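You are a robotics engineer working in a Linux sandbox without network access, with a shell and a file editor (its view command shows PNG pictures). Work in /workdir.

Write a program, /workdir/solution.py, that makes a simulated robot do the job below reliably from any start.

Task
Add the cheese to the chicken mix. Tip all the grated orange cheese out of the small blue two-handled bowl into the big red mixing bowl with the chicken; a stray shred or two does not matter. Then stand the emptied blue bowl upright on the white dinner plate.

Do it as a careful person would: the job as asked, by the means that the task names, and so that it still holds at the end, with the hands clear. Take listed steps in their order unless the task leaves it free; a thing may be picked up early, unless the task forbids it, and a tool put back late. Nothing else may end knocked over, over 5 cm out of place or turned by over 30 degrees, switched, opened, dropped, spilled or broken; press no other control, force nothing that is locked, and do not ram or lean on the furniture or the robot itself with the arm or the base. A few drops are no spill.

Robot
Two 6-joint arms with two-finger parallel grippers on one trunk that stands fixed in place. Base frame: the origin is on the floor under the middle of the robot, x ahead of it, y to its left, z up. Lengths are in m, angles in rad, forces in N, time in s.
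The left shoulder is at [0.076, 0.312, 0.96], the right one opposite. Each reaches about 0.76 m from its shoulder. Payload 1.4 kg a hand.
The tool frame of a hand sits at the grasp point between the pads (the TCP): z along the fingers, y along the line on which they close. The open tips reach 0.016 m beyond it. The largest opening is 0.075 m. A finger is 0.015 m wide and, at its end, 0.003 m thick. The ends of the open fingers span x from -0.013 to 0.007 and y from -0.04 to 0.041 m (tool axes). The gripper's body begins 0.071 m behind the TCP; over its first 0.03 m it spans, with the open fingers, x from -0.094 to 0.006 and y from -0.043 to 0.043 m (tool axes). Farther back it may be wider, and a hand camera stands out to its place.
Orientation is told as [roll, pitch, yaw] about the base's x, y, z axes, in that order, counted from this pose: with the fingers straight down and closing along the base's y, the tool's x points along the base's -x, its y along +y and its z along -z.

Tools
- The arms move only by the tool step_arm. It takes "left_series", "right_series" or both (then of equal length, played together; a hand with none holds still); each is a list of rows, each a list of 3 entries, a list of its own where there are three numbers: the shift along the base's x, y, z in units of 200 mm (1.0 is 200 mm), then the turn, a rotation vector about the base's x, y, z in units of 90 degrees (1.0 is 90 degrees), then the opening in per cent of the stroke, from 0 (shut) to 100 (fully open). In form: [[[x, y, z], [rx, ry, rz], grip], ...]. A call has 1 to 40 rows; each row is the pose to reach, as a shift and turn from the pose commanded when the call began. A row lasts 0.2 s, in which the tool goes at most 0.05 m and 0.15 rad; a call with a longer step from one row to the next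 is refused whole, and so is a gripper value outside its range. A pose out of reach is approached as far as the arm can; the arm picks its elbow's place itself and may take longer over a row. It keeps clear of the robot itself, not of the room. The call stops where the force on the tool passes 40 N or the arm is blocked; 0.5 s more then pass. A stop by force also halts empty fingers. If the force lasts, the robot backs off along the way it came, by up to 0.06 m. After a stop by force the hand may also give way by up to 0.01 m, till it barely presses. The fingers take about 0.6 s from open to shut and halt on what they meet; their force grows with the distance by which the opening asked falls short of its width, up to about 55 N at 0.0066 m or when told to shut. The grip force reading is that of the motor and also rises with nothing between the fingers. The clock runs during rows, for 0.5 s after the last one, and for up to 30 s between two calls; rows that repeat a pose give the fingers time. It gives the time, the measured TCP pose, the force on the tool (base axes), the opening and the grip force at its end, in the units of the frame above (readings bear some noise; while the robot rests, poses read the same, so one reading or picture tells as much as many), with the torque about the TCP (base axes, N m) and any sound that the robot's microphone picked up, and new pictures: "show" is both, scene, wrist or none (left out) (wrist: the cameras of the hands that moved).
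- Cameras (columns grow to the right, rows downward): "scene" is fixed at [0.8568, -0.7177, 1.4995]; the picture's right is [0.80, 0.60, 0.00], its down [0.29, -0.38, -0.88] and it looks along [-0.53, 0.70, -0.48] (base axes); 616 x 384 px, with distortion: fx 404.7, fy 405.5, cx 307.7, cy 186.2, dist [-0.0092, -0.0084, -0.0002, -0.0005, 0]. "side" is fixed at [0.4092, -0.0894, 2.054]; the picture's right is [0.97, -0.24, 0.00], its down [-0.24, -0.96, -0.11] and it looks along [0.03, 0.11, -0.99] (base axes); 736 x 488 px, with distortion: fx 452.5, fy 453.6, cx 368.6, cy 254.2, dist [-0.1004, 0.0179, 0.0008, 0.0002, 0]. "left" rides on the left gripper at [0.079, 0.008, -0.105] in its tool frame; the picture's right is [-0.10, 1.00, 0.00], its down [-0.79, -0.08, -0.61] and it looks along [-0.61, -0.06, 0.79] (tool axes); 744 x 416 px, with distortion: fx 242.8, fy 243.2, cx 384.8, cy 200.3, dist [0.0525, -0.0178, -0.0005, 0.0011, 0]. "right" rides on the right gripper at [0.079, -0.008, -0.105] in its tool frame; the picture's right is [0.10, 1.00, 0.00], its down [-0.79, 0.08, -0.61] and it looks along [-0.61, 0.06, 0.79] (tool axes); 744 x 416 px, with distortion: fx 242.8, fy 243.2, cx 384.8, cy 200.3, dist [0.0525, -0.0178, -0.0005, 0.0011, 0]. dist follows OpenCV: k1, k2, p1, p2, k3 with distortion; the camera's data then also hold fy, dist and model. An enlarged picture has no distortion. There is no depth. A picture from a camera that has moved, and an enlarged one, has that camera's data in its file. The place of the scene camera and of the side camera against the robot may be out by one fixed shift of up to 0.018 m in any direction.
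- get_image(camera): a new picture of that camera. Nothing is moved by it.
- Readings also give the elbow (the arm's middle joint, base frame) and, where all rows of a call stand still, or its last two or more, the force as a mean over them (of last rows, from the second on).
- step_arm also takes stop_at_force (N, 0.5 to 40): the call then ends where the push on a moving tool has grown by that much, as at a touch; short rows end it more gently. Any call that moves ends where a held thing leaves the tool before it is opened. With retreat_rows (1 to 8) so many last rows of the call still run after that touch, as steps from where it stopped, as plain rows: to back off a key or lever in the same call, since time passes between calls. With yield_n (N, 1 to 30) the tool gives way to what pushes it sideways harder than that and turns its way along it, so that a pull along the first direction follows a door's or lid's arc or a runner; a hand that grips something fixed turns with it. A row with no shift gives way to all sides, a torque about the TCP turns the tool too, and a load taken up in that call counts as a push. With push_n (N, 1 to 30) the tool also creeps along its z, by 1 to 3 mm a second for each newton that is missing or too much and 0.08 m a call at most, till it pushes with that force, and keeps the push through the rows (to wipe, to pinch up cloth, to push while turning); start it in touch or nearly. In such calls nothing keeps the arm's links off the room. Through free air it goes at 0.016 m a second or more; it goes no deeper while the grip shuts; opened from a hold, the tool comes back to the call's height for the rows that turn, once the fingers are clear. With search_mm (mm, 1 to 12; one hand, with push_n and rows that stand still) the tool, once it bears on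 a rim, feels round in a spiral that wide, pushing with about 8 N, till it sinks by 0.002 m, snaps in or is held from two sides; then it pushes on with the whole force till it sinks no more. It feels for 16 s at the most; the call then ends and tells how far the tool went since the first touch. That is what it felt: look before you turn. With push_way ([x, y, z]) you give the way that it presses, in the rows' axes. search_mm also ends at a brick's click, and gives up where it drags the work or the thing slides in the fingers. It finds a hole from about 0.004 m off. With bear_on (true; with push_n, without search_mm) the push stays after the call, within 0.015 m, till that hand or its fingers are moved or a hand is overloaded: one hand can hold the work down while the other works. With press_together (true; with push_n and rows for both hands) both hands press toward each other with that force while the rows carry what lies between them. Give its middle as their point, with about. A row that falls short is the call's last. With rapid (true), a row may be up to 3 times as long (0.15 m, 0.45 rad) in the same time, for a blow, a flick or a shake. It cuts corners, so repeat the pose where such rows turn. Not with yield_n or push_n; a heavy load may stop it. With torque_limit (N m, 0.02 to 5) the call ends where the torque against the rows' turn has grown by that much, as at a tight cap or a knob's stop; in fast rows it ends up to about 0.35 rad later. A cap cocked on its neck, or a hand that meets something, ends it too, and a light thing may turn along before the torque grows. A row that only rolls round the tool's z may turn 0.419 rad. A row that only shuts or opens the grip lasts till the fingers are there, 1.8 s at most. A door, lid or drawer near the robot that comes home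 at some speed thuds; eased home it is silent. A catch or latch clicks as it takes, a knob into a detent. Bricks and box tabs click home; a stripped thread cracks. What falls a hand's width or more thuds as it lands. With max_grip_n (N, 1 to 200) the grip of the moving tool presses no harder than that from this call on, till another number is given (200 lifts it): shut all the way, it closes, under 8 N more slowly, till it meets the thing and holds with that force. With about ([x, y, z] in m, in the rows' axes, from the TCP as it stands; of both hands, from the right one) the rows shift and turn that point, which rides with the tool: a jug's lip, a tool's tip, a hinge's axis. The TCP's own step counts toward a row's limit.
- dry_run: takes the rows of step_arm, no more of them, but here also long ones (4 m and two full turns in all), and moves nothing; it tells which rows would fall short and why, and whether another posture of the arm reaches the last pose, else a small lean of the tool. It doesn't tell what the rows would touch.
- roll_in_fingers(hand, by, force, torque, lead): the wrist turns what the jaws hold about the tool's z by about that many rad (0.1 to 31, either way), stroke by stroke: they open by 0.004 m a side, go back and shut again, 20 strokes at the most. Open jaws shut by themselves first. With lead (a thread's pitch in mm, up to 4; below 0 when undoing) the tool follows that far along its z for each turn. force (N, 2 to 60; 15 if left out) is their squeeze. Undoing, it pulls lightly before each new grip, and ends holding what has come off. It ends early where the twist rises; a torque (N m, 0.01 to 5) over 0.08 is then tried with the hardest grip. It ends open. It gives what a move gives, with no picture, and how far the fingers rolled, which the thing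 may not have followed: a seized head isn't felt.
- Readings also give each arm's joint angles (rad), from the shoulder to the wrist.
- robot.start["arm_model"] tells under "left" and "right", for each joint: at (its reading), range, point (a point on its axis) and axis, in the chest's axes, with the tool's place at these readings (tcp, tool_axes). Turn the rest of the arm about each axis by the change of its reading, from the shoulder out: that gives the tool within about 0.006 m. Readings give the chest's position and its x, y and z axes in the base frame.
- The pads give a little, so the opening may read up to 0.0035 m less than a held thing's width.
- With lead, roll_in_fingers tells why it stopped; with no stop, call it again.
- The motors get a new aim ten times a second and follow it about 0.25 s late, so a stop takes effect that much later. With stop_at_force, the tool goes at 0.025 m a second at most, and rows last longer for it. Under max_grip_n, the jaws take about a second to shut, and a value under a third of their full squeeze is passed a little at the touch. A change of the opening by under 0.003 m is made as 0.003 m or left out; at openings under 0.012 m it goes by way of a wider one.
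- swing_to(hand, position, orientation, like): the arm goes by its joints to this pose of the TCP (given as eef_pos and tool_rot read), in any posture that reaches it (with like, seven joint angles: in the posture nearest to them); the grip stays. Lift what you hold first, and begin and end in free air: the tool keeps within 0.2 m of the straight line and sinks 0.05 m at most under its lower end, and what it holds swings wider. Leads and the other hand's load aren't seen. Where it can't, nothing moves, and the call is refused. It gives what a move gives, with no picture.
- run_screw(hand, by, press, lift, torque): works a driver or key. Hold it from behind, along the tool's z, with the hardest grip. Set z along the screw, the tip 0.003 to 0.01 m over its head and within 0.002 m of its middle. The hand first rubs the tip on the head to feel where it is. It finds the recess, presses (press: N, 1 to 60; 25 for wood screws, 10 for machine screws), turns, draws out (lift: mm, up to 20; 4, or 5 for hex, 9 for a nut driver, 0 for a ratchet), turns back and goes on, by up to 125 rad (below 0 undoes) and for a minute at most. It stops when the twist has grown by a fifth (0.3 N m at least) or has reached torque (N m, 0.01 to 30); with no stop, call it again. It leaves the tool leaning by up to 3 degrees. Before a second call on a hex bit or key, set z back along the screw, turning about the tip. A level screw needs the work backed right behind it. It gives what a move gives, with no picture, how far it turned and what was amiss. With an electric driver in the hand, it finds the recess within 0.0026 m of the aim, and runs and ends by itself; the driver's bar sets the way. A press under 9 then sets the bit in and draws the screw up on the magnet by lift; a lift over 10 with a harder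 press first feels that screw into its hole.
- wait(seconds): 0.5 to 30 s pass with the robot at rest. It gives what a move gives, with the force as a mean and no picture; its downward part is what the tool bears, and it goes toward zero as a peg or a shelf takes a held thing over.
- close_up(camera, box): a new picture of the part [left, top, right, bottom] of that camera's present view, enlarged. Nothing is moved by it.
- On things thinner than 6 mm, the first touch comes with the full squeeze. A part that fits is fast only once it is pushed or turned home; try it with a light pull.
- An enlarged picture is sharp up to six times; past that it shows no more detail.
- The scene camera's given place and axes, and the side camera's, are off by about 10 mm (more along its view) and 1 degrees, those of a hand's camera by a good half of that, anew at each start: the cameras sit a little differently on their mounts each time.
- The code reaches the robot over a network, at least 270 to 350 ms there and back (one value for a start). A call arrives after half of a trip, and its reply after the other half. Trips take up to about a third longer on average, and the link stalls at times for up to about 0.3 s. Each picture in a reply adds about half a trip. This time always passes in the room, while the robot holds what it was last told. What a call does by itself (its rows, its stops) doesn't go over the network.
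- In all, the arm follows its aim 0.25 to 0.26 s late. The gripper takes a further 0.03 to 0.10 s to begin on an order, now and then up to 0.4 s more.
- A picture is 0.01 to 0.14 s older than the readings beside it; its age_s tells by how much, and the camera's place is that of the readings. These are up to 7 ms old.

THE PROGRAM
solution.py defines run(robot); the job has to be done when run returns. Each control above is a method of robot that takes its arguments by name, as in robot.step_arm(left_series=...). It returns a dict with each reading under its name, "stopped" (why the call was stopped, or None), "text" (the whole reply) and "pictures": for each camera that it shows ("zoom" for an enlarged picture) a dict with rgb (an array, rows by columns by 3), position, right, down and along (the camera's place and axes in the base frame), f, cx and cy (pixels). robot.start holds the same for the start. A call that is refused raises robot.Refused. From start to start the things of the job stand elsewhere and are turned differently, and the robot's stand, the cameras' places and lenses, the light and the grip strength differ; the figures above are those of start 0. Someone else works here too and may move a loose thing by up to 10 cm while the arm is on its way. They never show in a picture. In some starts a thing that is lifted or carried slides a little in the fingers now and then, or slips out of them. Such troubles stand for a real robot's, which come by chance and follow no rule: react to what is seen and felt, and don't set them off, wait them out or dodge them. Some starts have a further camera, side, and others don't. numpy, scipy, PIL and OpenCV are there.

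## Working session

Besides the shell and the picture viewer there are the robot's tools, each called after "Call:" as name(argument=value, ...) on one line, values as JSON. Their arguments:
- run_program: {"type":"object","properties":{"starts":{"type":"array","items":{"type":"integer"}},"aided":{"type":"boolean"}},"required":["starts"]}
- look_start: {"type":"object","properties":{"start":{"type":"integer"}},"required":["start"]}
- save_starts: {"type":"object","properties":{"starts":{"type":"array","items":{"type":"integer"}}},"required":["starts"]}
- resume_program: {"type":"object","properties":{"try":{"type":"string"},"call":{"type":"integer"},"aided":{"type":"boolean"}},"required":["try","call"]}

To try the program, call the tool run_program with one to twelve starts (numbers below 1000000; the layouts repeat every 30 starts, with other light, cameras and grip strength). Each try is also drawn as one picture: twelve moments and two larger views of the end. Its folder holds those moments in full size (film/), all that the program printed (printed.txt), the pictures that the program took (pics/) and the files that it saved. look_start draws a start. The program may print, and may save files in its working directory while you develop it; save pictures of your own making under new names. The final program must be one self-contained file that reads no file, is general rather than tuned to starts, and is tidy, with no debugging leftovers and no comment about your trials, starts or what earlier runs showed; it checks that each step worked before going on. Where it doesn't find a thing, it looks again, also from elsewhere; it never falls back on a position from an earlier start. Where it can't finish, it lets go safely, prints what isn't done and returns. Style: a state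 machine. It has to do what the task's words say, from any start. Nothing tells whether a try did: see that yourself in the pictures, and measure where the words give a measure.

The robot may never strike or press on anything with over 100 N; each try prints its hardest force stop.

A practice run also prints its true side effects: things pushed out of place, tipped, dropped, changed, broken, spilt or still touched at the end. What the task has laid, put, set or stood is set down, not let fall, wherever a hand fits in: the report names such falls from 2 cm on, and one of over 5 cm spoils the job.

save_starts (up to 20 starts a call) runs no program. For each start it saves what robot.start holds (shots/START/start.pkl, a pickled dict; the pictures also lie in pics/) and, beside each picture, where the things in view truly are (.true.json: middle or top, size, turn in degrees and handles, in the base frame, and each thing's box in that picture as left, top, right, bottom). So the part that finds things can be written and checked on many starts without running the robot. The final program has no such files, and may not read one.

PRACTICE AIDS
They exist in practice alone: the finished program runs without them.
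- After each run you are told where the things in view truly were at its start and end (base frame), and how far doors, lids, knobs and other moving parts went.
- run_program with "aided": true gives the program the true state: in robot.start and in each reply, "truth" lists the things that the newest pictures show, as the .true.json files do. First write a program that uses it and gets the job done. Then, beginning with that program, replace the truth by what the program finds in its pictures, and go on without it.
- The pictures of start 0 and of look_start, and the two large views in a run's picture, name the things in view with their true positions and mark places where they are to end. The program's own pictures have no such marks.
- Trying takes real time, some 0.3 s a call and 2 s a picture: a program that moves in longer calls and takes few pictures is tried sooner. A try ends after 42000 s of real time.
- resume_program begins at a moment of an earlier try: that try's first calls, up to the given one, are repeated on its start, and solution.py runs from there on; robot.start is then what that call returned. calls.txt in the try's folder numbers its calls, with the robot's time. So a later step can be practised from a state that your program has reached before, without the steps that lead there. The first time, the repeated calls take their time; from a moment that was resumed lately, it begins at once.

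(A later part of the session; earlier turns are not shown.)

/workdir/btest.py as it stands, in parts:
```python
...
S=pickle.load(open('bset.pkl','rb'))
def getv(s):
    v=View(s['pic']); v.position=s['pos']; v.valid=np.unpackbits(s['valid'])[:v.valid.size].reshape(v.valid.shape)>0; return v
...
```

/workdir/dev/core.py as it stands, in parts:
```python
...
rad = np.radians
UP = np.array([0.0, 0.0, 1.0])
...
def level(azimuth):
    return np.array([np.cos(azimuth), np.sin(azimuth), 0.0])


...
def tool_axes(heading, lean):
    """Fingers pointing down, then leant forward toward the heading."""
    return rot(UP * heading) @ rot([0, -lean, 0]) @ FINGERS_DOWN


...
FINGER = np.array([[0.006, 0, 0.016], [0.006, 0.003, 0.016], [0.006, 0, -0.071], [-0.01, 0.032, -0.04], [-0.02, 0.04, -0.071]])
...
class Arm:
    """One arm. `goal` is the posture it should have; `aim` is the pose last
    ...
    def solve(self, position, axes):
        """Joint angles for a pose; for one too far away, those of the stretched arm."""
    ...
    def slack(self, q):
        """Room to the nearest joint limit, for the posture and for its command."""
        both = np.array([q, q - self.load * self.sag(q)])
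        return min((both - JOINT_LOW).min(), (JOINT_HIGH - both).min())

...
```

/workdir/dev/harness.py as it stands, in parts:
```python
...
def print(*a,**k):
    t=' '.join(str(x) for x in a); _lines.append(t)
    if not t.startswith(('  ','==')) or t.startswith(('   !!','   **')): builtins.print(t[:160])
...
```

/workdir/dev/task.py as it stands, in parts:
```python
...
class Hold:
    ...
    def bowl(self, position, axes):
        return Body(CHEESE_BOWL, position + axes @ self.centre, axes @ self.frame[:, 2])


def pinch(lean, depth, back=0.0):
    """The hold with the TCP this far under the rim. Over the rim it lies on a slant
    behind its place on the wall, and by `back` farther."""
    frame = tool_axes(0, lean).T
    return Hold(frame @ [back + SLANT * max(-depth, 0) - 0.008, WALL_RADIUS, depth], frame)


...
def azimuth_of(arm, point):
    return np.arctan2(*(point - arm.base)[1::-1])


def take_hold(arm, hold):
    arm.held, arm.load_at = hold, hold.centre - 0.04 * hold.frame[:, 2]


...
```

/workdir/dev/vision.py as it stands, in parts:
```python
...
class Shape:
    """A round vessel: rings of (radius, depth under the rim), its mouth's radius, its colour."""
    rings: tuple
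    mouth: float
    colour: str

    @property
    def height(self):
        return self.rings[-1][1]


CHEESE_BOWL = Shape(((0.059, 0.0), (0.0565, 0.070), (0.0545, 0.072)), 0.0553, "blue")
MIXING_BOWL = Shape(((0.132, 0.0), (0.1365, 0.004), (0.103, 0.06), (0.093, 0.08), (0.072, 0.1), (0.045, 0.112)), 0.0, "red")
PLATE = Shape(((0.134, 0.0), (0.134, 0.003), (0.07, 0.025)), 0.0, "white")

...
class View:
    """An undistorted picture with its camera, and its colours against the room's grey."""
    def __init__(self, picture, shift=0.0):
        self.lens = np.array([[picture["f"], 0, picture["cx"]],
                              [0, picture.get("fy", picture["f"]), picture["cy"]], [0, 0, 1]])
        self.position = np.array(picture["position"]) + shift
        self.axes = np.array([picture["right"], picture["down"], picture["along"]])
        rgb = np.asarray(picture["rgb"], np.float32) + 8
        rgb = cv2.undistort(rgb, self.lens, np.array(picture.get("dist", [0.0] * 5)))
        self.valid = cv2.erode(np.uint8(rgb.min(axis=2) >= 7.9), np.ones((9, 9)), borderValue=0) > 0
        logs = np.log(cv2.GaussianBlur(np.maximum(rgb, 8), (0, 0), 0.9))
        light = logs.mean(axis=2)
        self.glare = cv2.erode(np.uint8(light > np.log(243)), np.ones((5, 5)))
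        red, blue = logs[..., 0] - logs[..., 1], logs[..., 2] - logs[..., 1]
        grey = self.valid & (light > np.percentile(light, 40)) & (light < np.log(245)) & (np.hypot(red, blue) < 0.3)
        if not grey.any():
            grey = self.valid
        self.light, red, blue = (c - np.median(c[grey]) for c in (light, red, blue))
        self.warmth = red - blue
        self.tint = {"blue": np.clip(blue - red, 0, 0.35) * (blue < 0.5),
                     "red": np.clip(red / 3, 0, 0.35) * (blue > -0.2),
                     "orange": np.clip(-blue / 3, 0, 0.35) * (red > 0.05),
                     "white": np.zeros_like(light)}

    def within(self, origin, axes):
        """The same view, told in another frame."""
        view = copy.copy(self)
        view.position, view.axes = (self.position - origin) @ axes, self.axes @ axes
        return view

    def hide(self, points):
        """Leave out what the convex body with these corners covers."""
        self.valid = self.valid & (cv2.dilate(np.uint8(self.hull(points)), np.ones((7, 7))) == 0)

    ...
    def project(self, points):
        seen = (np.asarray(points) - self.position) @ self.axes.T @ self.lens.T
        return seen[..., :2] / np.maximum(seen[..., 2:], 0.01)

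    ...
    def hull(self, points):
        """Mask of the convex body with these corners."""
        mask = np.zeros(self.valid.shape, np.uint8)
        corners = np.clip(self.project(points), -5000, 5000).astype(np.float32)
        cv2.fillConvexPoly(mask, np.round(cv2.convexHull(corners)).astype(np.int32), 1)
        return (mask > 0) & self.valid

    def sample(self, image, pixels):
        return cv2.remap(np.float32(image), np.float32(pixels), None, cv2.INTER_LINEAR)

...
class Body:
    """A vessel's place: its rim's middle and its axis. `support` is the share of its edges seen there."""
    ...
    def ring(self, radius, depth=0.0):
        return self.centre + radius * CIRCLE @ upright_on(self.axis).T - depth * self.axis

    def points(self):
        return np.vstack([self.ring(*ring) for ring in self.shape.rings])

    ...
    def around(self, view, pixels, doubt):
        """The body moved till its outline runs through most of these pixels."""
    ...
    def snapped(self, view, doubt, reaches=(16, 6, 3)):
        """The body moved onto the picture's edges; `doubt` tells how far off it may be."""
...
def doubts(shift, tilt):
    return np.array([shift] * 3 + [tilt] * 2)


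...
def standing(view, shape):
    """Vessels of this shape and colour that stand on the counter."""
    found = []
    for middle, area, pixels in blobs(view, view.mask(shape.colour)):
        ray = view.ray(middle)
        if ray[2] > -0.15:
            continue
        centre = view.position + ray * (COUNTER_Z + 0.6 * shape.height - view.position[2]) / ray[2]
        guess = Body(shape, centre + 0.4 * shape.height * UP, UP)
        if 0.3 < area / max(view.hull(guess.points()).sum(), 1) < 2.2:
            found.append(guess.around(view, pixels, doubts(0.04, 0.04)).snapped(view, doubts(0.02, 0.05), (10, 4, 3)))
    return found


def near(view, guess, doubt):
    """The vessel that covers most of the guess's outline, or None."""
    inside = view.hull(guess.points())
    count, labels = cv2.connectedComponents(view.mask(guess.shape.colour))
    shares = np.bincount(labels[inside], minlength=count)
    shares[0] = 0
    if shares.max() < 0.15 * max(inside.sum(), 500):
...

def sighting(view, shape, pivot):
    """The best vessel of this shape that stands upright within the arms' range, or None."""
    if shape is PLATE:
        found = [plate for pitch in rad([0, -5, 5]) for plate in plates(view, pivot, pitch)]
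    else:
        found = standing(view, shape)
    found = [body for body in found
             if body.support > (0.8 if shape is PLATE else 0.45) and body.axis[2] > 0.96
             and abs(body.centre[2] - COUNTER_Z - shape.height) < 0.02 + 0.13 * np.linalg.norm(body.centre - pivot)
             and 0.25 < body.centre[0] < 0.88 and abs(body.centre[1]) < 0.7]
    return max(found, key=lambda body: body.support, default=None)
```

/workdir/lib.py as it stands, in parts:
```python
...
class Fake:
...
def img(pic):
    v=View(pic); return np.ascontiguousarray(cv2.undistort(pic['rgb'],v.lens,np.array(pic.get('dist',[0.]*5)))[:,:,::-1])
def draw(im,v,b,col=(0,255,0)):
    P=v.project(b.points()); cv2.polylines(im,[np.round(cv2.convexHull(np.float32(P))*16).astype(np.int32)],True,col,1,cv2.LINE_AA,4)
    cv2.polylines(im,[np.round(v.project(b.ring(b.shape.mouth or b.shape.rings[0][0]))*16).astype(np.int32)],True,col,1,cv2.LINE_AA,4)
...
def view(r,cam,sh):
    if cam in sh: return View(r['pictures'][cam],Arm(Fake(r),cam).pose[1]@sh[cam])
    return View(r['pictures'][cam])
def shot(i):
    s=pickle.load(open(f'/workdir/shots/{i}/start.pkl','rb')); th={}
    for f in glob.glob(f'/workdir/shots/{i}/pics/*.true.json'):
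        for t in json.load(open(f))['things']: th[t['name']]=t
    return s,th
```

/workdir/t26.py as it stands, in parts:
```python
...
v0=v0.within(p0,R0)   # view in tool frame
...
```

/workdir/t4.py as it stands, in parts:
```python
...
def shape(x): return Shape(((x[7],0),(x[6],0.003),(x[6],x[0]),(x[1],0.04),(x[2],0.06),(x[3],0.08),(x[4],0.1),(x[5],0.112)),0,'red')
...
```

```bash
cd /workdir && sed -n 330,600p dev/task.py; cat dev/harness.py
```

```text
                print(f"{state}: {trouble}")
                state = "end" if state == "give_up" else "recover"
        if self.left_over > 2 * SHRED:
            print("Not done: the blue bowl was not seen empty.")
        if not self.placed:
            print("Not done: the blue bowl was not seen standing on the plate.")

    # -- helpers

    @property
    def poured(self):
        return self.left_over <= LET_STAY[self.inspected_tips]

    def holder(self):
        return next((arm for arm in self.arms if arm.holding), None)

    def locate(self, shape, *arms):
        """Find a thing on the counter with these hands' cameras, from one lookout after
        another, and else with the fixed ones. Gives its place, the thing as seen, and the view."""
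        for arm in arms:
            for heading in LOOKOUT_HEADINGS:
                to_lookout(arm, heading * arm.sign)
                view = arm.look()
                seen = sighting(view, shape, arm.pose[0])
                if seen is not None and np.linalg.norm(seen.centre - arm.base) < 0.9:
                    return seen.levelled(arm.pose[0]), seen, view
            to_lookout(arm)
        for camera in sorted({"scene", "side"} & set(self.robot.start["pictures"])):
            view = View(self.robot.get_image(camera=camera)["pictures"][camera])
            seen = sighting(view, shape, view.position)
            if seen is not None:
                return Body(shape, np.append(seen.centre[:2], COUNTER_Z + shape.height), UP), seen, view
        raise Upset(f"no {shape.colour} dish is to be seen")

    def sight_mixing_bowl(self, arm, *where):
        """The mixing bowl's place as this hand sees it from a lookout, or None."""
        to_lookout(arm, *where)
        seen = sighting(arm.look(), MIXING_BOWL, arm.pose[0])
        return seen and seen.levelled(arm.pose[0])

    def mixing_bowl_moved(self):
        """Tell whether the mixing bowl has moved, and follow it. Only the change is taken
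        from the left hand, since the two hands' errors differ."""
        seen = self.sight_mixing_bowl(self.left)
        if seen is None or apart(seen, self.mark) < 0.02:
            return False
        self.mixing = Body(MIXING_BOWL, self.mixing.centre + (seen.centre - self.mark.centre) * [1, 1, 0], UP)
        self.mark = seen
        return True

    def aim_at(self, plate):
        """Make this plate's middle the place for the bowl in the left hand."""
        self.plate, self.stand = plate, stand_on(self.left, plate, self.mixing)

    def hover(self, arm):
        """Bring the bowl over its stand from above, and give the view from there."""
        centre, frame = self.stand
        carry(arm, (above(arm, centre, 0.15), frame), (above(arm, centre, 0.06), frame))
        return inspect_hold(arm)

    # -- states

    def prepare(self):
        """Raise both hands over the counter's edge and find how their cameras sit."""
        for arm in self.arms:
            _, y, z = arm.pose[0]
            arm.move(([0.24, y, max(z, 1.0) - 0.01], tool_axes(0, rad(10))),
                     ([0.26, arm.base[1], 1.06], tool_axes(0, rad(30))), lookout(arm))
            arm.look()
            shift = camera_shift(arm, [self.robot.start, arm.reply])
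            arm.camera_shift = np.zeros(3) if shift is None else shift
        return "survey"

    def survey(self):
        """Find the plate and the mixing bowl, and look at that from nearby with the hand that is to pour."""
        arm = self.right
        self.plate = self.locate(PLATE, self.left)[0]
        far = self.locate(MIXING_BOWL, *self.arms)[0]
        reach = np.clip(np.linalg.norm(far.centre - arm.base) - 0.22, LOOKOUT_REACH, 0.42)
        self.mixing = self.sight_mixing_bowl(arm, azimuth_of(arm, far.centre), reach) or far
        self.mark = self.sight_mixing_bowl(self.left) or self.mixing
        return "find"

    def find(self):
        """Find the blue bowl, and how its handles lie."""
        if self.mark is None:
            return "survey"
        self.bowl, seen, view = self.locate(CHEESE_BOWL, *(self.arms[::-1] if self.placings else self.arms))
        self.handles = handle_votes(view, seen)
        return "pick"

    def pick(self):
        """Look at the blue bowl from nearby, take it by its wall and lift it."""
        arm = self.left if self.poured and self.bowl.centre[1] > 0 else self.right
        looked_along = None
        for _ in range(4):
            heading, lean = easiest_grip(arm, self.bowl.centre, self.mixing, HANDLE_AZIMUTHS[self.handles.argmax()])
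            if looked_along is not None and abs(heading - looked_along) < rad(20):
                break
            arm.move(pinch(LOOKING_LEAN, -0.08, 0.07).pose(self.bowl.centre, frame_of(UP, heading)))
            view = arm.look()
            seen = sighting(view, CHEESE_BOWL, arm.pose[0])
            if seen is None:
                return "find"
            before, self.bowl = self.bowl, seen.levelled(arm.pose[0])
            moved = apart(before, self.bowl) > 0.04
            self.handles = handle_votes(view, seen) + (0 if moved else self.handles)
            looked_along = None if moved else heading
        grasp(arm, seen, heading, lean)
        self.stand = rise(arm, load=EMPTY_WEIGHT if self.tips else FULL_WEIGHT)
        arm.load = (arm.load + arm.felt_load()) / 2
        return "carry_on"

    def carry_on(self):
        """Check the hold and choose what is next for the bowl."""
        if self.right.holding and self.left.holding:
            return "withdraw"
        arm = self.holder()
        if arm is None:
            raise Upset("no hand has the bowl")
        inspect_hold(arm)
        if arm is self.left:
            return "seek_plate"
        if not arm.held.firm:
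            return "set_back"
        if self.inspected_tips < self.tips:
            return "inspect"
        return "hand_over" if self.poured else "pour"

    def set_back(self):
        """Stand the bowl down, to grip it anew."""
        arm = self.holder()
        self.hover(arm)
        set_down(arm, *self.stand)
        to_lookout(arm)
        return "find"

    def pour(self):
        """Bring the bowl up to the mixing bowl, tip it out there and shake it."""
        arm = self.right
        self.mixing_bowl_moved()
        position, axes = arm.place(arm.goal)
        over = arm.place(pour_posture(arm, self.mixing, 0)[0])
        arm.move((np.append(position[:2], over[0][2]) - 0.02 * level(azimuth_of(arm, position)), axes), over,
                 step=0.02, turn=0.06)
        inspect_hold(arm)
        if not arm.held.firm or self.mixing_bowl_moved():
            return "carry_on"
        if pour_posture(arm, self.mixing, 70)[1] > MOST_SHORTFALL:
            raise Upset("the mixing bowl is out of reach")
        try:
            tip_out(arm, self.mixing, 8 if self.tips else 12)
        except Upset:
            if arm.holding:
                tilt = np.degrees(np.arccos(arm.held.bowl(*arm.pose).axis[2]))
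                arm.follow(righting(arm, self.mixing, tilt), rapid=True)
            raise
        self.tips += 1
        return "carry_on"

    def inspect(self):
        """Show the bowl's inside to the left hand's camera."""
        carry(self.right, SHOWING, turn=0.08)
        for pose in WATCHING:
            self.left.move(pose)
            seen = cheese_in(self.left, self.right.held.bowl(*self.right.pose))
            if seen is not None:
                self.left_over = seen
                break
        self.inspected_tips = self.tips
        to_lookout(self.left)
        return "carry_on"

    def hand_over(self):
        """Hold the emptied bowl out, and take its opposite wall with the left hand."""
        giver, taker, heading = self.right, self.left, np.pi / 2
        to_lookout(taker)
        frame = frame_of(MEETING_AXIS, heading)
        carry(giver, (np.append(MEETING[:2] + [0.06, 0], CARRY_Z), frame_of(MEETING_AXIS, rad(60))), (MEETING, frame))
        inspect_hold(giver)
        carry(giver, (MEETING, frame))
        giver.settle(0.004)
        bowl = giver.held.bowl(*giver.pose)
        taker.grip = 50
        taker.move(pinch(TAKING_LEAN, -0.08, 0.025).pose(bowl.centre, frame_of(bowl.axis, -heading)))
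        grasp(taker, sight_bowl(taker, bowl, 0.02, 0.06), -heading, TAKING_LEAN)
        return "withdraw"

    def withdraw(self):
        """Pass the weight to the left hand and draw the right one away."""
        self.aim_at(self.plate)
        for share in (0.5, 1.0):
            self.left.stay(3, load=share * EMPTY_WEIGHT)
            self.right.stay(3, load=(1 - share) * EMPTY_WEIGHT)
        let_go(self.right)
        to_lookout(self.right)
        return "carry_on"

    def seek_plate(self):
        """Carry the bowl to where the left hand sees the whole plate past it."""
        arm = self.left
        self.plate_looks += 1
        for turn in rad([25, 40, 10]):
            to_lookout(arm, azimuth_of(arm, self.plate.centre) + turn, step=0.02, turn=0.06)
            seen = sighting(inspect_hold(arm), PLATE, arm.pose[0])
            if seen is not None:
                self.aim_at(seen.levelled(arm.pose[0]))
                return "place"
        self.aim_at(self.locate(PLATE)[0])
        return "place"

    def place(self):
        """See that the plate is still under the bowl, and stand the bowl in its middle."""
        arm = self.left
        view = self.hover(arm)
        guesses = [self.plate.moved(np.array([0, 0, z, 0, 0])) for z in (0, -0.015, 0.015)]
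        seen = max((guess.snapped(view, doubts(0.012, 0.03), (24, 10, 4, 3)) for guess in guesses),
                   key=lambda plate: plate.support)
        if seen.support > 0.75 and apart(seen, self.plate) < 0.04:
            self.aim_at(seen)
        elif self.plate_looks < 3:
            return "seek_plate"
        set_down(arm, *self.stand)
        self.plate_looks, self.placings = 0, self.placings + 1
        return "check"

    def check(self):
        """See that the bowl stands upright in the plate's middle."""
        arm = self.left
        for heading in LOOKOUT_HEADINGS:
            to_lookout(arm, heading * arm.sign)
            view = arm.look()
            bowl = sighting(view, CHEESE_BOWL, arm.pose[0])
            if bowl is None:
                continue
            view.hide(bowl.points())
            under = Body(PLATE, bowl.centre - RIM_OVER_PLATE * bowl.axis, bowl.axis)
            plate = sighting(view, PLATE, arm.pose[0]) or under.snapped(view, doubts(0.02, 0.04))
            if plate.support > 0.75:
                self.placed = stands_on(bowl, plate, view)
                break
        return "end" if self.placed or self.placings >= MOST_PLACINGS else "find"

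    def recover(self):
        """After an upset: draw empty hands back to their lookouts, lift a held bowl clear, and go on."""
        for arm in reversed(self.arms):
            if arm.holding:
                continue
            arm.held, arm.load = None, 0.0
            if np.linalg.norm(arm.pose[0] - lookout(arm)[0]) > 0.1:
                with suppress(Upset):
                    let_go(arm)
            to_lookout(arm)
        if self.holder() is None:
            return "find"
        rise(self.holder())
        return "carry_on"

    def give_up(self):
        """Stand the bowl down if a hand has it, and draw back."""
        if self.right.holding and self.left.holding:
            self.withdraw()
        if self.holder() is not None:
            self.set_back()
        return "end"


def run(robot):
    Job(robot).run()


# ---- development harness
import pickle, sys, traceback
np.set_printoptions(precision=4,suppress=True,linewidth=190)
import builtins
_lines=[]
def print(*a,**k):
    t=' '.join(str(x) for x in a); _lines.append(t)
    if not t.startswith(('  ','==')) or t.startswith(('   !!','   **')): builtins.print(t[:160])
class Spy:
    def __init__(s,robot):
        s.r=robot; s.start=robot.start; s.Refused=robot.Refused; s.log=[('start',None,robot.start)]; s.last=robot.start; s.truth={}; s.upd(robot.start); s.n=0; s.notes=[]
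    def upd(s,r):
        for t in r.get('truth') or []:
            o=s.truth.get(t['name'])
            if o and t['name']!='cheese bowl' and 'centre' in t and np.linalg.norm(np.array(o['centre'])-t['centre'])>0.008: print('   ** moved',s.n,t['name'],mm(o['centre']),mm(t['centre']))
            s.truth[t['name']]=t
    def __getattr__(s,name):
        def f(**kw):
            r=getattr(s.r,name)(**kw); s.n+=1; s.log.append((name,kw,r)); s.upd(r)
            if 'time_s' in r: s.last=r
            far=[v for k,v in r.items() if 'reach' in k or 'sound' in k or 'hear' in k]
            if r.get('stopped') or far: print('   !!',s.n,name,r.get('stopped'),far)
            return r
        return f
    def save(s): open('detail.txt','w').write('\n'.join(_lines)+'\n'); pickle.dump(s.log,open('log.pkl','wb')); pickle.dump(s.notes,open('notes.pkl','wb'))
S=None
NAMES={'blue':'cheese bowl','red':'mixing bowl','white':'dinner plate'}
def mm(v): return np.round(np.asarray(v)*1000).astype(int)
def err(b):
    if b is None: return 'None'
    t=S.truth.get(NAMES[b.shape.colour])
    return '%s at %s ax %s sup %.2f'%(b.shape.colour,mm(b.centre),np.round(np.degrees(b.axis[:2])),b.support)+(' err %s'%mm(b.centre-b.shape.height/2*b.axis-np.array(t['centre'])) if t else '')
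def spy(owner,name,show):
    g=globals() if owner is None else None
    f=g[name] if g else getattr(owner,name)
    def w(*a,**k):
        r=f(*a,**k); print('  ',S.n,name,show(r,*a,**k)); return r
    if g: g[name]=w
    else: setattr(owner,name,w)
def hold_text(r,arm):
    h=arm.held; p,R=arm.pose; t=S.truth.get('cheese bowl')
    n=h.frame[:,2]; o='%s c %s depth %.0f lean %.0f side %.0f open %.1f W %.1f/%.1f'%(arm.side[0],mm(h.centre@h.frame),1000*h.depth,np.degrees(np.arctan2(-n[0],-n[2])),np.degrees(n[1]),1000*arm.opening,arm.felt_load(),arm.load)
    if t: o+=' err %s tilt %s'%(mm(p+R@(h.centre-0.036*n)-np.array(t['centre'])),t['tilt'])
    return o
spy(None,'sight_bowl',lambda r,arm,*a:arm.side[0]+' '+err(r)+' miss %s'%mm(arm.pose[0]-arm.place(arm.goal)[0]))
spy(None,'sighting',lambda r,*a:err(r))
spy(None,'inspect_hold',hold_text)
spy(None,'cheese_in',lambda r,*a:r)
spy(None,'camera_shift',lambda r,*a:None if r is None else mm(r))
spy(None,'righting',lambda r,arm,m,t:'%d short %s'%(t,[float(round(pour_posture(arm,m,t)[1],3)) for t in (50,70,90)]))
spy(None,'easiest_grip',lambda r,arm,c,m,h:(None if r is None else np.degrees(r).round(),'az %.0f'%np.degrees(azimuth_of(arm,c)),None if h is None else 'handles %.0f'%np.degrees(h),(S.truth.get('cheese bowl',{}).get('yaw',0)+90)%180))
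spy(Job,'locate',lambda r,*a:err(r[0]))
spy(Job,'sight_mixing_bowl',lambda r,j,a,*w:a.side[0]+' '+err(r))
spy(None,'stands_on',lambda r,b,p,v:(r,err(b),err(p)))
spy(Job,'mixing_bowl_moved',lambda r,j:(r,err(j.mixing)))
spy(Job,'aim_at',lambda r,j,p:err(p)+' stand %s %s'%(mm(j.stand[0]),np.round(j.stand[1][:,0],2)))
spy(Arm,'stay',lambda r,a,*b,**k:'%s W %.1f/%.1f z %.3f'%(a.side[0],a.felt_load(),a.load,a.pose[0][2])) if 0 else None
_let=let_go
def let_go(arm):
    print('  ',S.n,'let_go',arm.side[0],'W %.1f'%arm.felt_load(),'miss',mm(arm.pose[0]-arm.place(arm.goal)[0])); _let(arm)
for _n in 'prepare survey find pick carry_on set_back pour inspect hand_over withdraw seek_plate place check recover give_up'.split():
    def _w(f,n):
        def w(self):
            print('==',S.n,n,'t %.0f'%S.last['time_s']); S.notes.append((S.n,n)); return f(self)
        return w
    setattr(Job,_n,_w(getattr(Job,_n),_n))
def run(robot):
    global S
    S=Spy(robot)
    try: Job(S).run()
    except Exception: traceback.print_exc(file=sys.stdout)
    finally: S.save()
    print('states',' '.join(n for _,n in S.notes if n!='carry_on'))
```

```bash
cd /workdir && cat lib.py; echo ------; cat btest.py; echo ------; cat bset.py; echo -----; cat t27.py; echo ----; cat ptest.py; echo; ls runs | tail -15
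```

```text
exec(open('/workdir/dev/core.py').read()); exec(open('/workdir/dev/vision.py').read())
import pickle,glob,time,json
from mont import mont
np.set_printoptions(precision=4,suppress=True,linewidth=170)
class Fake:
    def __init__(s,r): s.start=r
def load(run):
    log=pickle.load(open(sorted(glob.glob('runs/'+run+'*'))[0]+'/log.pkl','rb')); out=[]; st={}
    for i,e in enumerate(log):
        r=e[-1]; st=dict(st,**r); st['pictures']=r.get('pictures') or {}; st['truth']=r.get('truth'); out.append(st)
    return out
def img(pic):
    v=View(pic); return np.ascontiguousarray(cv2.undistort(pic['rgb'],v.lens,np.array(pic.get('dist',[0.]*5)))[:,:,::-1])
def draw(im,v,b,col=(0,255,0)):
    P=v.project(b.points()); cv2.polylines(im,[np.round(cv2.convexHull(np.float32(P))*16).astype(np.int32)],True,col,1,cv2.LINE_AA,4)
    cv2.polylines(im,[np.round(v.project(b.ring(b.shape.mouth or b.shape.rings[0][0]))*16).astype(np.int32)],True,col,1,cv2.LINE_AA,4)
def shifts(L):
    out={}
    for s in ('left','right'):
        rs=[r for r in L if s in r['pictures'] and r[s+'_opening']>0.074][:2]
        out[s]=camera_shift(Arm(Fake(rs[-1]),s),rs)
        if out[s] is None: out[s]=np.zeros(3); print('no shift',s)
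    return out
def view(r,cam,sh):
    if cam in sh: return View(r['pictures'][cam],Arm(Fake(r),cam).pose[1]@sh[cam])
    return View(r['pictures'][cam])
def shot(i):
    s=pickle.load(open(f'/workdir/shots/{i}/start.pkl','rb')); th={}
    for f in glob.glob(f'/workdir/shots/{i}/pics/*.true.json'):
        for t in json.load(open(f))['things']: th[t['name']]=t
    return s,th
------
from lib import *
import sys
from multiprocessing import Pool
cv2.setNumThreads(1)
S=pickle.load(open('bset.pkl','rb'))
def getv(s):
    v=View(s['pic']); v.position=s['pos']; v.valid=np.unpackbits(s['valid'])[:v.valid.size].reshape(v.valid.shape)>0; return v
def one(k):
    s=S[k]; v=getv(s); t=time.time(); b=sighting(v,CHEESE_BOWL,s['pivot']); t=time.time()-t
    if b is None: return None,t
    c=b.levelled(s['pivot']).centre if s['kind'] not in('scene','side') else b.centre
    return (c-s['true'],b.support,b.centre,b.axis),t
if __name__=='__main__':
    R=Pool(2).map(one,range(len(S)))
    for kind in ('far','near','other','scene','side'):
        rs=[(s,r) for s,r in zip(S,R) if s['kind']==kind]; ok=[r[0] for s,r in rs if r[0]]
        e=np.array([np.linalg.norm(o[0][:2]) for o in ok]+[0])
        print(kind,len(rs),'found',len(ok),'err med %.0f max %.0f'%(1000*np.median(e),1000*e.max()),'sup',np.percentile([o[1] for o in ok]+[1],[0,10,50]).round(2),'t %.2f'%np.mean([r[1] for s,r in rs]))
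        if kind!='other': print('   missed',[s['name'] for s,r in rs if not r[0]][:14])
        print('   bad',[(s['name'],(r[0][0]*1000).round().tolist(),round(r[0][1],2)) for s,r in rs if r[0] and np.linalg.norm(r[0][0][:2])>0.045][:10])
------
from lib import *
exec(open('dev/task.py').read())
S=[]
for d in sorted(glob.glob('runs/01[789]*'))+sorted(glob.glob('runs/02*')):
    L=load(d[5:]); sh=shifts(L); T={}; seenpose=set()
    for i,r in enumerate(L):
        for t in r['truth'] or []: T[t['name']]=t
        if 'cheese bowl' not in T: continue
        B=np.array(T['cheese bowl']['centre'])
        for cam,pic in r['pictures'].items():
            if cam not in ('left','right') or i==0: continue
            A=Arm(Fake(r),cam); p,R=A.pose
            fresh=any(t['name']=='cheese bowl' for t in r['truth'] or [])
            if A.opening<0.02 or B[2]>0.965 or p[2]<1.04 or (p[0]>0.33 and p[2]>1.1): continue
            key=(cam,tuple(np.round(p/0.02)),tuple(np.round(B[:2]/0.02)))
            if key in seenpose: continue
            seenpose.add(key); v=view(r,cam,sh); A.hide_fingers(v)
            own=(cam=='right')==(B[1]<0)
            if not own and any(min(r[s+'_opening'] for s in('left','right'))<0.012 for _ in [0]): continue
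            S.append(dict(name='%s:%d:%s'%(d[5:],i,cam[0]),kind=('far' if p[0]<0.33 and p[2]>1.1 else 'near') if own else 'other',pic=pic,pos=v.position,valid=np.packbits(v.valid),pivot=p,true=B+[0,0,0.036]))
for i in range(30):
    s,th=shot(i)
    for cam in ('scene','side'):
        if cam in s['pictures']:
            v=View(s['pictures'][cam]); S.append(dict(name='shot%d:%s'%(i,cam),kind=cam,pic=s['pictures'][cam],pos=v.position,valid=np.packbits(v.valid),pivot=v.position,true=np.array(th['cheese bowl']['centre'])+[0,0,0.036]))
pickle.dump(S,open('bset.pkl','wb')); print(Counter(s['kind'] for s in S))
-----
from lib import *
import re
num=lambda s:np.array([float(x) for x in s.split()])/1000
for d in sorted(glob.glob('runs/021*')):
    T=open(d+'/detail.txt').read(); L=load(d[5:])
    mr=re.search(r'sight_mixing_bowl r red at \[([^\]]*)\]',T); ml=re.search(r'(\d+) sight_mixing_bowl l red at \[([^\]]*)\]',T)
    m=re.search(r'seek_plate t \d+\n +(\d+) inspect_hold.*?err \[([^\]]*)\].*\n.*\n +\d+ aim_at white at \[([^\]]*)\].*?err \[([^\]]*)\]',T)
    if not m: continue
    h=re.search(r'place t \d+\n +(\d+) inspect_hold.*?err \[([^\]]*)\].*\n(.*)',T)
    p=np.array(L[int(ml[1])]['left_eef_pos']); a,b=num(mr[1])-p,num(ml[2])-p; yaw=wrap(np.arctan2(a[1],a[0])-np.arctan2(b[1],b[0]))
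    p2=np.array(L[int(m[1])]['left_eef_pos']); P=num(m[3]); rel=num(m[4])-num(h[2]); P2=p2+rot(UP*yaw)@(P-p2)
    g=re.search(r'sup (\S+) err \[([^\]]*)\]',h[3])
    print(d[9:],'yaw %.1f'%np.degrees(yaw),'dist %.2f'%np.linalg.norm((P-p2)[:2]),'rel',np.round(rel*1000),'->',np.round((rel+P2-P)*1000),'hover',g and (g[1],np.round(1000*(num(g[2])-num(h[2])))))
----
from lib import *
import sys
from multiprocessing import Pool
cv2.setNumThreads(1)
S=pickle.load(open('pset.pkl','rb'))
def getv(s):
    v=View(s['pic']); v.position=s['pos']; v.valid=np.unpackbits(s['valid'])[:v.valid.size].reshape(v.valid.shape)>0; return v
def one(k):
    s=S[k]; v=getv(s); t=time.time(); b=sighting(v,PLATE,s['pivot']); t=time.time()-t
    v2=getv(s); v2.valid&=~cv2.dilate(np.uint8(v2.hull((b or Body(PLATE,s['true'],UP)).points())),np.ones((25,25))).astype(bool)
    f=sighting(v2,PLATE,s['pivot']) if len(sys.argv)>1 else None
    if b is None: return None,t,f and (f.centre,f.support)
    c=b.levelled(s['pivot']).centre if s['kind'] not in('scene','side') else b.centre
    return (c-s['true'],b.support,b.centre,b.axis),t,f and (f.centre,f.support)
if __name__=='__main__':
    R=Pool(2).map(one,range(len(S))); pickle.dump(R,open('pres.pkl','wb'))
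    for kind in ('free','held','on','scene','side'):
        rs=[(s,r) for s,r in zip(S,R) if s['kind']==kind]; ok=[r[0] for s,r in rs if r[0]]
        e=np.array([np.linalg.norm(o[0][:2]) for o in ok])
        print(kind,len(rs),'found',len(ok),'err med %.0f max %.0f'%(1000*np.median(e),1000*e.max()),'sup',np.percentile([o[1] for o in ok],[0,10,50]).round(2),'t %.2f'%np.mean([r[1] for s,r in rs]))
        print('   missed',[(s['name'],round(float(s['vis']),2)) for s,r in rs if not r[0] and s['vis']>0.55][:14])
        print('   bad',[(s['name'],round(float(s['vis']),2),(r[0][0]*1000).round().tolist(),round(r[0][1],2)) for s,r in rs if r[0] and np.linalg.norm(r[0][0][:2])>0.04])
        print('   false',[(s['name'],r[2][0].round(2).tolist(),round(r[2][1],2)) for s,r in rs if r[2]])

020_start12
020_start13
020_start16
020_start3
020_start6
021_start12
021_start13
021_start14
021_start16
021_start17
021_start18
021_start20
021_start23
021_start24
021_start25
```

```bash
cd /workdir && cp -r dev dev_021 && python - <<'E'
s=open('dev/vision.py').read()
s=s.replace('''    """A round vessel: rings of (radius, depth under the rim), its mouth's radius, its colour."""
    rings: tuple
    mouth: float
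    colour: str
''','''    """A round vessel: rings of (radius, depth under the rim), its mouth's radius, its
    colour, and how far from a hand that hand's camera makes it out well."""
    rings: tuple
    mouth: float
    colour: str
    sight: float
''')
s=s.replace('0.0553, "blue")','0.0553, "blue", 0.55)')
s=s.replace('''MIXING_BOWL = Shape(((0.132, 0.0), (0.1365, 0.004), (0.103, 0.06), (0.093, 0.08), (0.072, 0.1), (0.045, 0.112)), 0.0, "red")''',
'''MIXING_BOWL = Shape(((0.132, 0.0), (0.1365, 0.004), (0.103, 0.06), (0.093, 0.08), (0.072, 0.1), (0.045, 0.112)),
                    0.0, "red", 0.75)''')
s=s.replace('0.0, "white")','0.0, "white", 0.55)')
s=s.replace('''            found.append(guess.around(view, pixels, doubts(0.04, 0.04)).snapped(view, doubts(0.02, 0.05), (10, 4, 3)))
    return found
''','''            found.append(guess.around(view, pixels, doubts(0.04, 0.04)).snapped(view, doubts(0.02, 0.05), (10, 4, 3)))
            found.append(guess.snapped(view, doubts(0.02, 0.05)))
    return [body for body in found if tinted(view, body)]


def tinted(view, body):
    """Whether most of the vessel's outer wall shows its colour."""
    wall = view.hull(body.points()) & ~view.hull(body.ring(body.shape.rings[0][0]))
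    return wall.sum() < 100 or np.mean(view.tint[body.shape.colour][wall] > 0.1) > 0.6
''')
s=s.replace('''def sighting(view, shape, pivot):
    """The best vessel of this shape that stands upright within the arms' range, or None."""
''','''def sighting(view, shape, pivot, reach=None):
    """The best vessel of this shape that stands upright within the arms' range, or None."""
''')
s=s.replace('''             and 0.25 < body.centre[0] < 0.88 and abs(body.centre[1]) < 0.7]''','''             and np.linalg.norm((body.centre - pivot)[:2]) < (reach or shape.sight)
             and 0.25 < body.centre[0] < 0.88 and abs(body.centre[1]) < 0.7]''')
open('dev/vision.py','w').write(s)
s=open('btest.py').read()
s=s.replace("b=sighting(v,CHEESE_BOWL,s['pivot'])","b=sighting(v,CHEESE_BOWL,s['pivot'],3 if s['kind'] in ('scene','side') else None)")
open('btest.py','w').write(s)
s=open('ptest.py').read()
s=s.replace("sighting(v,PLATE,s['pivot'])","sighting(v,PLATE,s['pivot'],3 if s['kind'] in ('scene','side') else None)").replace("sighting(v2,PLATE,s['pivot'])","sighting(v2,PLATE,s['pivot'],3 if s['kind'] in ('scene','side') else None)")
open('ptest.py','w').write(s)
E
nproc; time python btest.py
```

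```text
2
far 98 found 98 err med 21 max 40 sup [0.71 0.78 0.83] t 0.27
   missed []
   bad []
near 63 found 63 err med 9 max 26 sup [0.56 0.76 0.81] t 0.18
   missed []
   bad []
other 53 found 1 err med 289 max 579 sup [0.72 0.75 0.86] t 0.20
   bad [('020_start13:9:l', [336.0, 472.0, 19.0], 0.72)]
scene 30 found 17 err med 32 max 133 sup [0.79 0.81 0.86] t 0.20
   missed ['shot2:scene', 'shot4:scene', 'shot5:scene', 'shot9:scene', 'shot13:scene', 'shot14:scene', 'shot15:scene', 'shot21:scene', 'shot23:scene', 'shot24:scene', 'shot26:scene', 'shot28:scene', 'shot29:scene']
   bad [('shot7:scene', [25.0, -54.0, 10.0], 0.91), ('shot12:scene', [44.0, -29.0, -1.0], 0.89), ('shot18:scene', [46.0, -54.0, 6.0], 0.88), ('shot19:scene', [-21.0, -51.0, -59.0], 0.89), ('shot20:scene', [-50.0, -123.0, -33.0], 0.86), ('shot22:scene', [-5.0, -65.0, -10.0], 0.79)]
side 30 found 0 err med 0 max 0 sup [1. 1. 1.] t 0.12
   missed ['shot0:side', 'shot1:side', 'shot2:side', 'shot3:side', 'shot4:side', 'shot5:side', 'shot6:side', 'shot7:side', 'shot8:side', 'shot9:side', 'shot10:side', 'shot11:side', 'shot12:side', 'shot13:side']
   bad []
real	0m36.053s
user	1m9.582s
sys	0m0.628s
```

```bash
cd /workdir && cat > t28.py <<'E'
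from btest import *
k=[i for i,s in enumerate(S) if s['name']=='020_start13:9:l'][0]
s=S[k]; v=getv(s); b=sighting(v,CHEESE_BOWL,s['pivot']); print(b.centre,b.axis,b.support,s['pivot'],np.linalg.norm((b.centre-s['pivot'])[:2]))
im=img(s['pic']); draw(im,v,b); cv2.imwrite('view/a.png',cv2.resize(im,None,fx=1.5,fy=1.5))
def col(v,b):
    wall = v.hull(b.points()) & ~v.hull(b.ring(0.059))
    lg=np.log(cv2.undistort(np.float32(s['pic']['rgb'])+8,v.lens,np.array(s['pic']['dist']))[wall]); 
    return np.median(lg[:,0]-lg[:,1]),np.median(lg[:,2]-lg[:,1]),np.median(v.warmth[wall])
print(col(v,b))
o=[]
for s in S:
    if s['kind']=='far':
        v=getv(s); b=sighting(v,CHEESE_BOWL,s['pivot']); 
        lg=np.log(cv2.undistort(np.float32(s['pic']['rgb'])+8,v.lens,np.array(s['pic']['dist'])).clip(8)); g=(np.abs(v.warmth)<0.03)&(np.abs(v.light)<0.2)&v.valid
        c=col(v,b); o.append((c[0]-np.median((lg[...,0]-lg[...,1])[g]),c[1]-np.median((lg[...,2]-lg[...,1])[g]),np.linalg.norm((b.centre-s['pivot'])[:2])))
print(np.percentile(o,[0,5,50,95,100],axis=0))
E
python t28.py
```

```text
[0.7996 0.0319 1.0005] [ 0.0627 -0.0168  0.9979] 0.7204793304219917 [0.2984 0.2387 1.1097] 0.5422302563202648
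(np.float32(-0.3257799), np.float32(-0.100785494), np.float32(-0.22623777))
[[-0.2209  0.0907  0.1663]
 [-0.2095  0.096   0.1806]
 [-0.1604  0.1166  0.2649]
 [-0.1419  0.1588  0.3433]
 [-0.1292  0.1695  0.402 ]]
```

View /workdir/view/a.png

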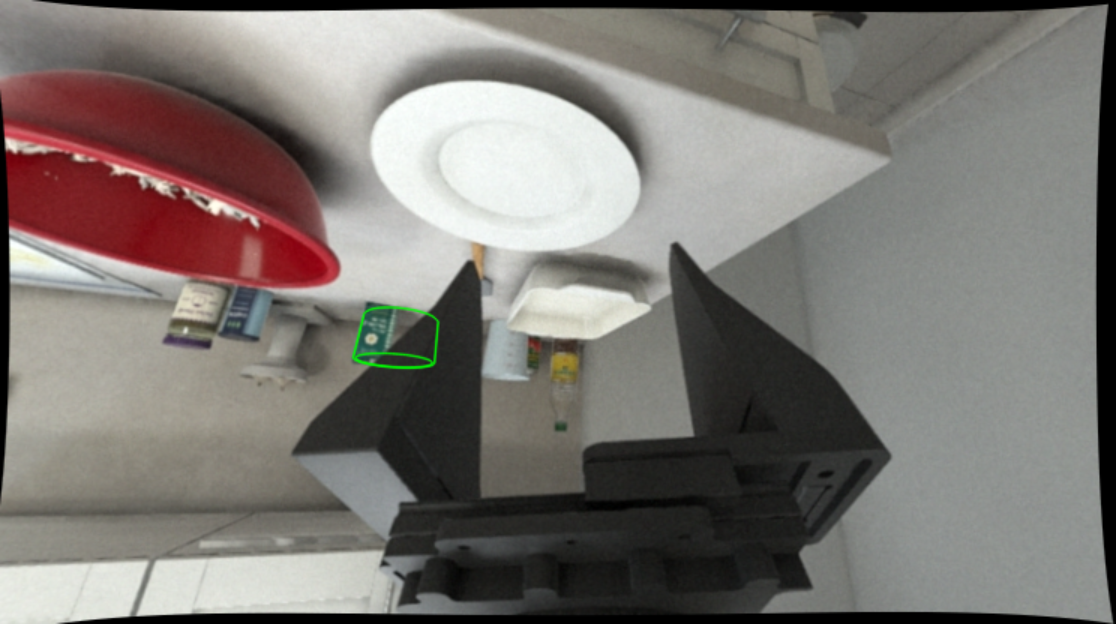

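```bash
cd /workdir && python - <<'E'
s=open('dev/vision.py').read()
s=s.replace('''np.clip(blue - red, 0, 0.35) * (blue < 0.5),''','''np.clip(blue - red, 0, 0.35) * (blue > -0.04) * (blue < 0.5),''')
s=s.replace('0.0553, "blue", 0.55)','0.0553, "blue", 0.5)')
open('dev/vision.py','w').write(s)
E
python btest.py | head -9; cat t26.py; cat > t29.py <<'E'
from lib import *
exec(open('dev/task.py').read())
s,th=shot(0); A=Arm(Fake(s),'left'); p0,R0=A.pose
pic=s['pictures']['left']; v0=View(pic).within(p0,R0)
A.reply=dict(s,left_opening=0.003)
def lookout(arm, heading=0.0, raised=0.035, reach=0.23):
    lean = np.interp(reach, (0.3, 0.42), rad([29, 40])) + raised / 0.3
    return arm.base + reach * level(heading) + (0.16 + raised) * UP, tool_axes(heading, lean)
hold=pinch(rad(44),0.028); take_hold(A,hold); A.load=4.2
v0.hide(hold.bowl(np.zeros(3),np.eye(3)).points())
for side in (-1,1): v0.hide((FINGER+[0,0.0015,0])*[1,side,1])
P=[np.array(shot(i)[1]['dinner plate']['centre']) for i in range(30)]
for short in (0.1,0.13,0.16,0.2):
  for turn in (8,15,22):
    o=[]
    for c in P:
        c=np.append(c[:2],0.935); reach=np.clip(np.linalg.norm((c-A.base)[:2])-short,0.23,0.42)
        p,R=lookout(A,azimuth_of(A,c)+rad(turn),0,reach)
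        vis=[]
        for d in ([0,0,0],[0,0.04,0],[0,-0.04,0],[0.03,0,0]):
            ring=(Body(PLATE,c+d,UP).ring(0.122)-p)@R
            vis.append((v0.sample(v0.valid,v0.project(ring)[None])>0.99).mean())
        low=hold.bowl(p,R).points()[:,2].min()
        o.append((vis[0],min(vis),np.linalg.norm((c-p)[:2]),A.slack(A.solve(p,R)),low))
    o=np.array(o); print(short,turn,'vis min %.2f med %.2f'%(o[:,0].min(),np.median(o[:,0])),'worst %.2f'%o[:,1].min(),'dist %.2f-%.2f'%(o[:,2].min(),o[:,2].max()),'slack %.2f low %.3f'%(o[:,3].min(),o[:,4].min()))
A.load=0
for h,r in ((0,0.035),(-30,0.07),(25,0)):
    p,R=lookout(A,rad(h),r); print(h,r,p,A.slack(A.solve(p,R)),A.solve(p,R))
E
python t29.py
```

```text
far 98 found 98 err med 21 max 40 sup [0.71 0.78 0.83] t 0.30
   missed []
   bad []
near 63 found 63 err med 9 max 26 sup [0.56 0.77 0.81] t 0.22
   missed []
   bad []
other 53 found 0 err med 0 max 0 sup [1. 1. 1.] t 0.20
   bad []
scene 30 found 17 err med 32 max 133 sup [0.79 0.81 0.86] t 0.20
from lib import *
exec(open('dev/task.py').read())
s,_=shot(0); A=Arm(Fake(s),'left'); v0=View(s['pictures']['left']); p0,R0=A.pose
v0=v0.within(p0,R0)   # view in tool frame
masks={}
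for hl in (32,48):
    v=copy.copy(v0); v.hide(pinch(rad(hl),0.028).bowl(np.zeros(3),np.eye(3)).points())
    for side in (-1,1): v.hide((FINGER+[0,0.004,0])*[1,side,1])
    masks[hl]=v
A.load=4.2; take_hold(A,pinch(rad(45),0.028))
for D in (0.41,0.5,0.62):
    P=Body(PLATE,np.array([0.06+D,0.3,0.935]),UP); ring=P.ring(0.12); out=[]
    for short in (0.04,0.07,0.1,0.13,0.16,0.2):
      for turn in (5,10,15,20,25):
        for dh in (0,10):
          for lean in (24,29,35,40):
            for z in (1.10,1.12,1.15):
                p=A.base+(D-short)*level(rad(turn)); p[2]=z; R=tool_axes(rad(turn+dh),rad(lean)); q=A.solve(p,R)
                if A.slack(q)<0.03: continue
                w=min(m.sample(m.valid,m.project((ring-p)@(rot([0,rad(e),rad(y)])@R))[:,None]).mean() for m in masks.values() for e in (-6,0,6) for y in (-7,7))
                out.append((round(float(np.linalg.norm((p-P.centre)[:2])),3),round(float(w),2),short,turn,dh,lean,z))
    print(D)
    for lo in (0.45,0.55,0.65,0.75): print('  ',lo,sorted([o for o in out if o[1]>=lo])[:3])
0.1 8 vis min 0.46 med 0.47 worst 0.36 dist 0.11-0.20 slack 0.16 low 1.065
0.1 15 vis min 0.58 med 0.67 worst 0.49 dist 0.13-0.23 slack 0.16 low 1.065
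0.1 22 vis min 0.60 med 0.66 worst 0.53 dist 0.16-0.27 slack 0.16 low 1.065
0.13 8 vis min 0.53 med 0.57 worst 0.43 dist 0.14-0.20 slack 0.14 low 1.065
0.13 15 vis min 0.71 med 0.74 worst 0.58 dist 0.15-0.23 slack 0.14 low 1.065
0.13 22 vis min 0.69 med 0.77 worst 0.60 dist 0.18-0.27 slack 0.14 low 1.065
0.16 8 vis min 0.64 med 0.68 worst 0.54 dist 0.16-0.20 slack 0.11 low 1.065
0.16 15 vis min 0.76 med 0.85 worst 0.65 dist 0.18-0.23 slack 0.11 low 1.065
0.16 22 vis min 0.81 med 1.00 worst 0.72 dist 0.19-0.27 slack 0.11 low 1.065
0.2 8 vis min 0.58 med 0.61 worst 0.49 dist 0.16-0.21 slack 0.11 low 1.065
0.2 15 vis min 0.75 med 0.81 worst 0.61 dist 0.18-0.24 slack 0.11 low 1.065
0.2 22 vis min 1.00 med 1.00 worst 0.79 dist 0.19-0.28 slack 0.11 low 1.065
0 0.035 [0.29  0.3   1.155] 0.09537639540463827 [-0.     -0.3259  1.4201  1.4246  1.5708 -0.    ]
-30 0.07 [0.2592 0.185  1.19  ] 0.08740520396917772 [ 0.5236 -0.3376  1.3071  1.4326  1.5708  0.    ]
25 0 [0.2685 0.3972 1.12  ] 0.11035036175443702 [-0.4363 -0.3008  1.5266  1.4096  1.5708 -0.    ]
```

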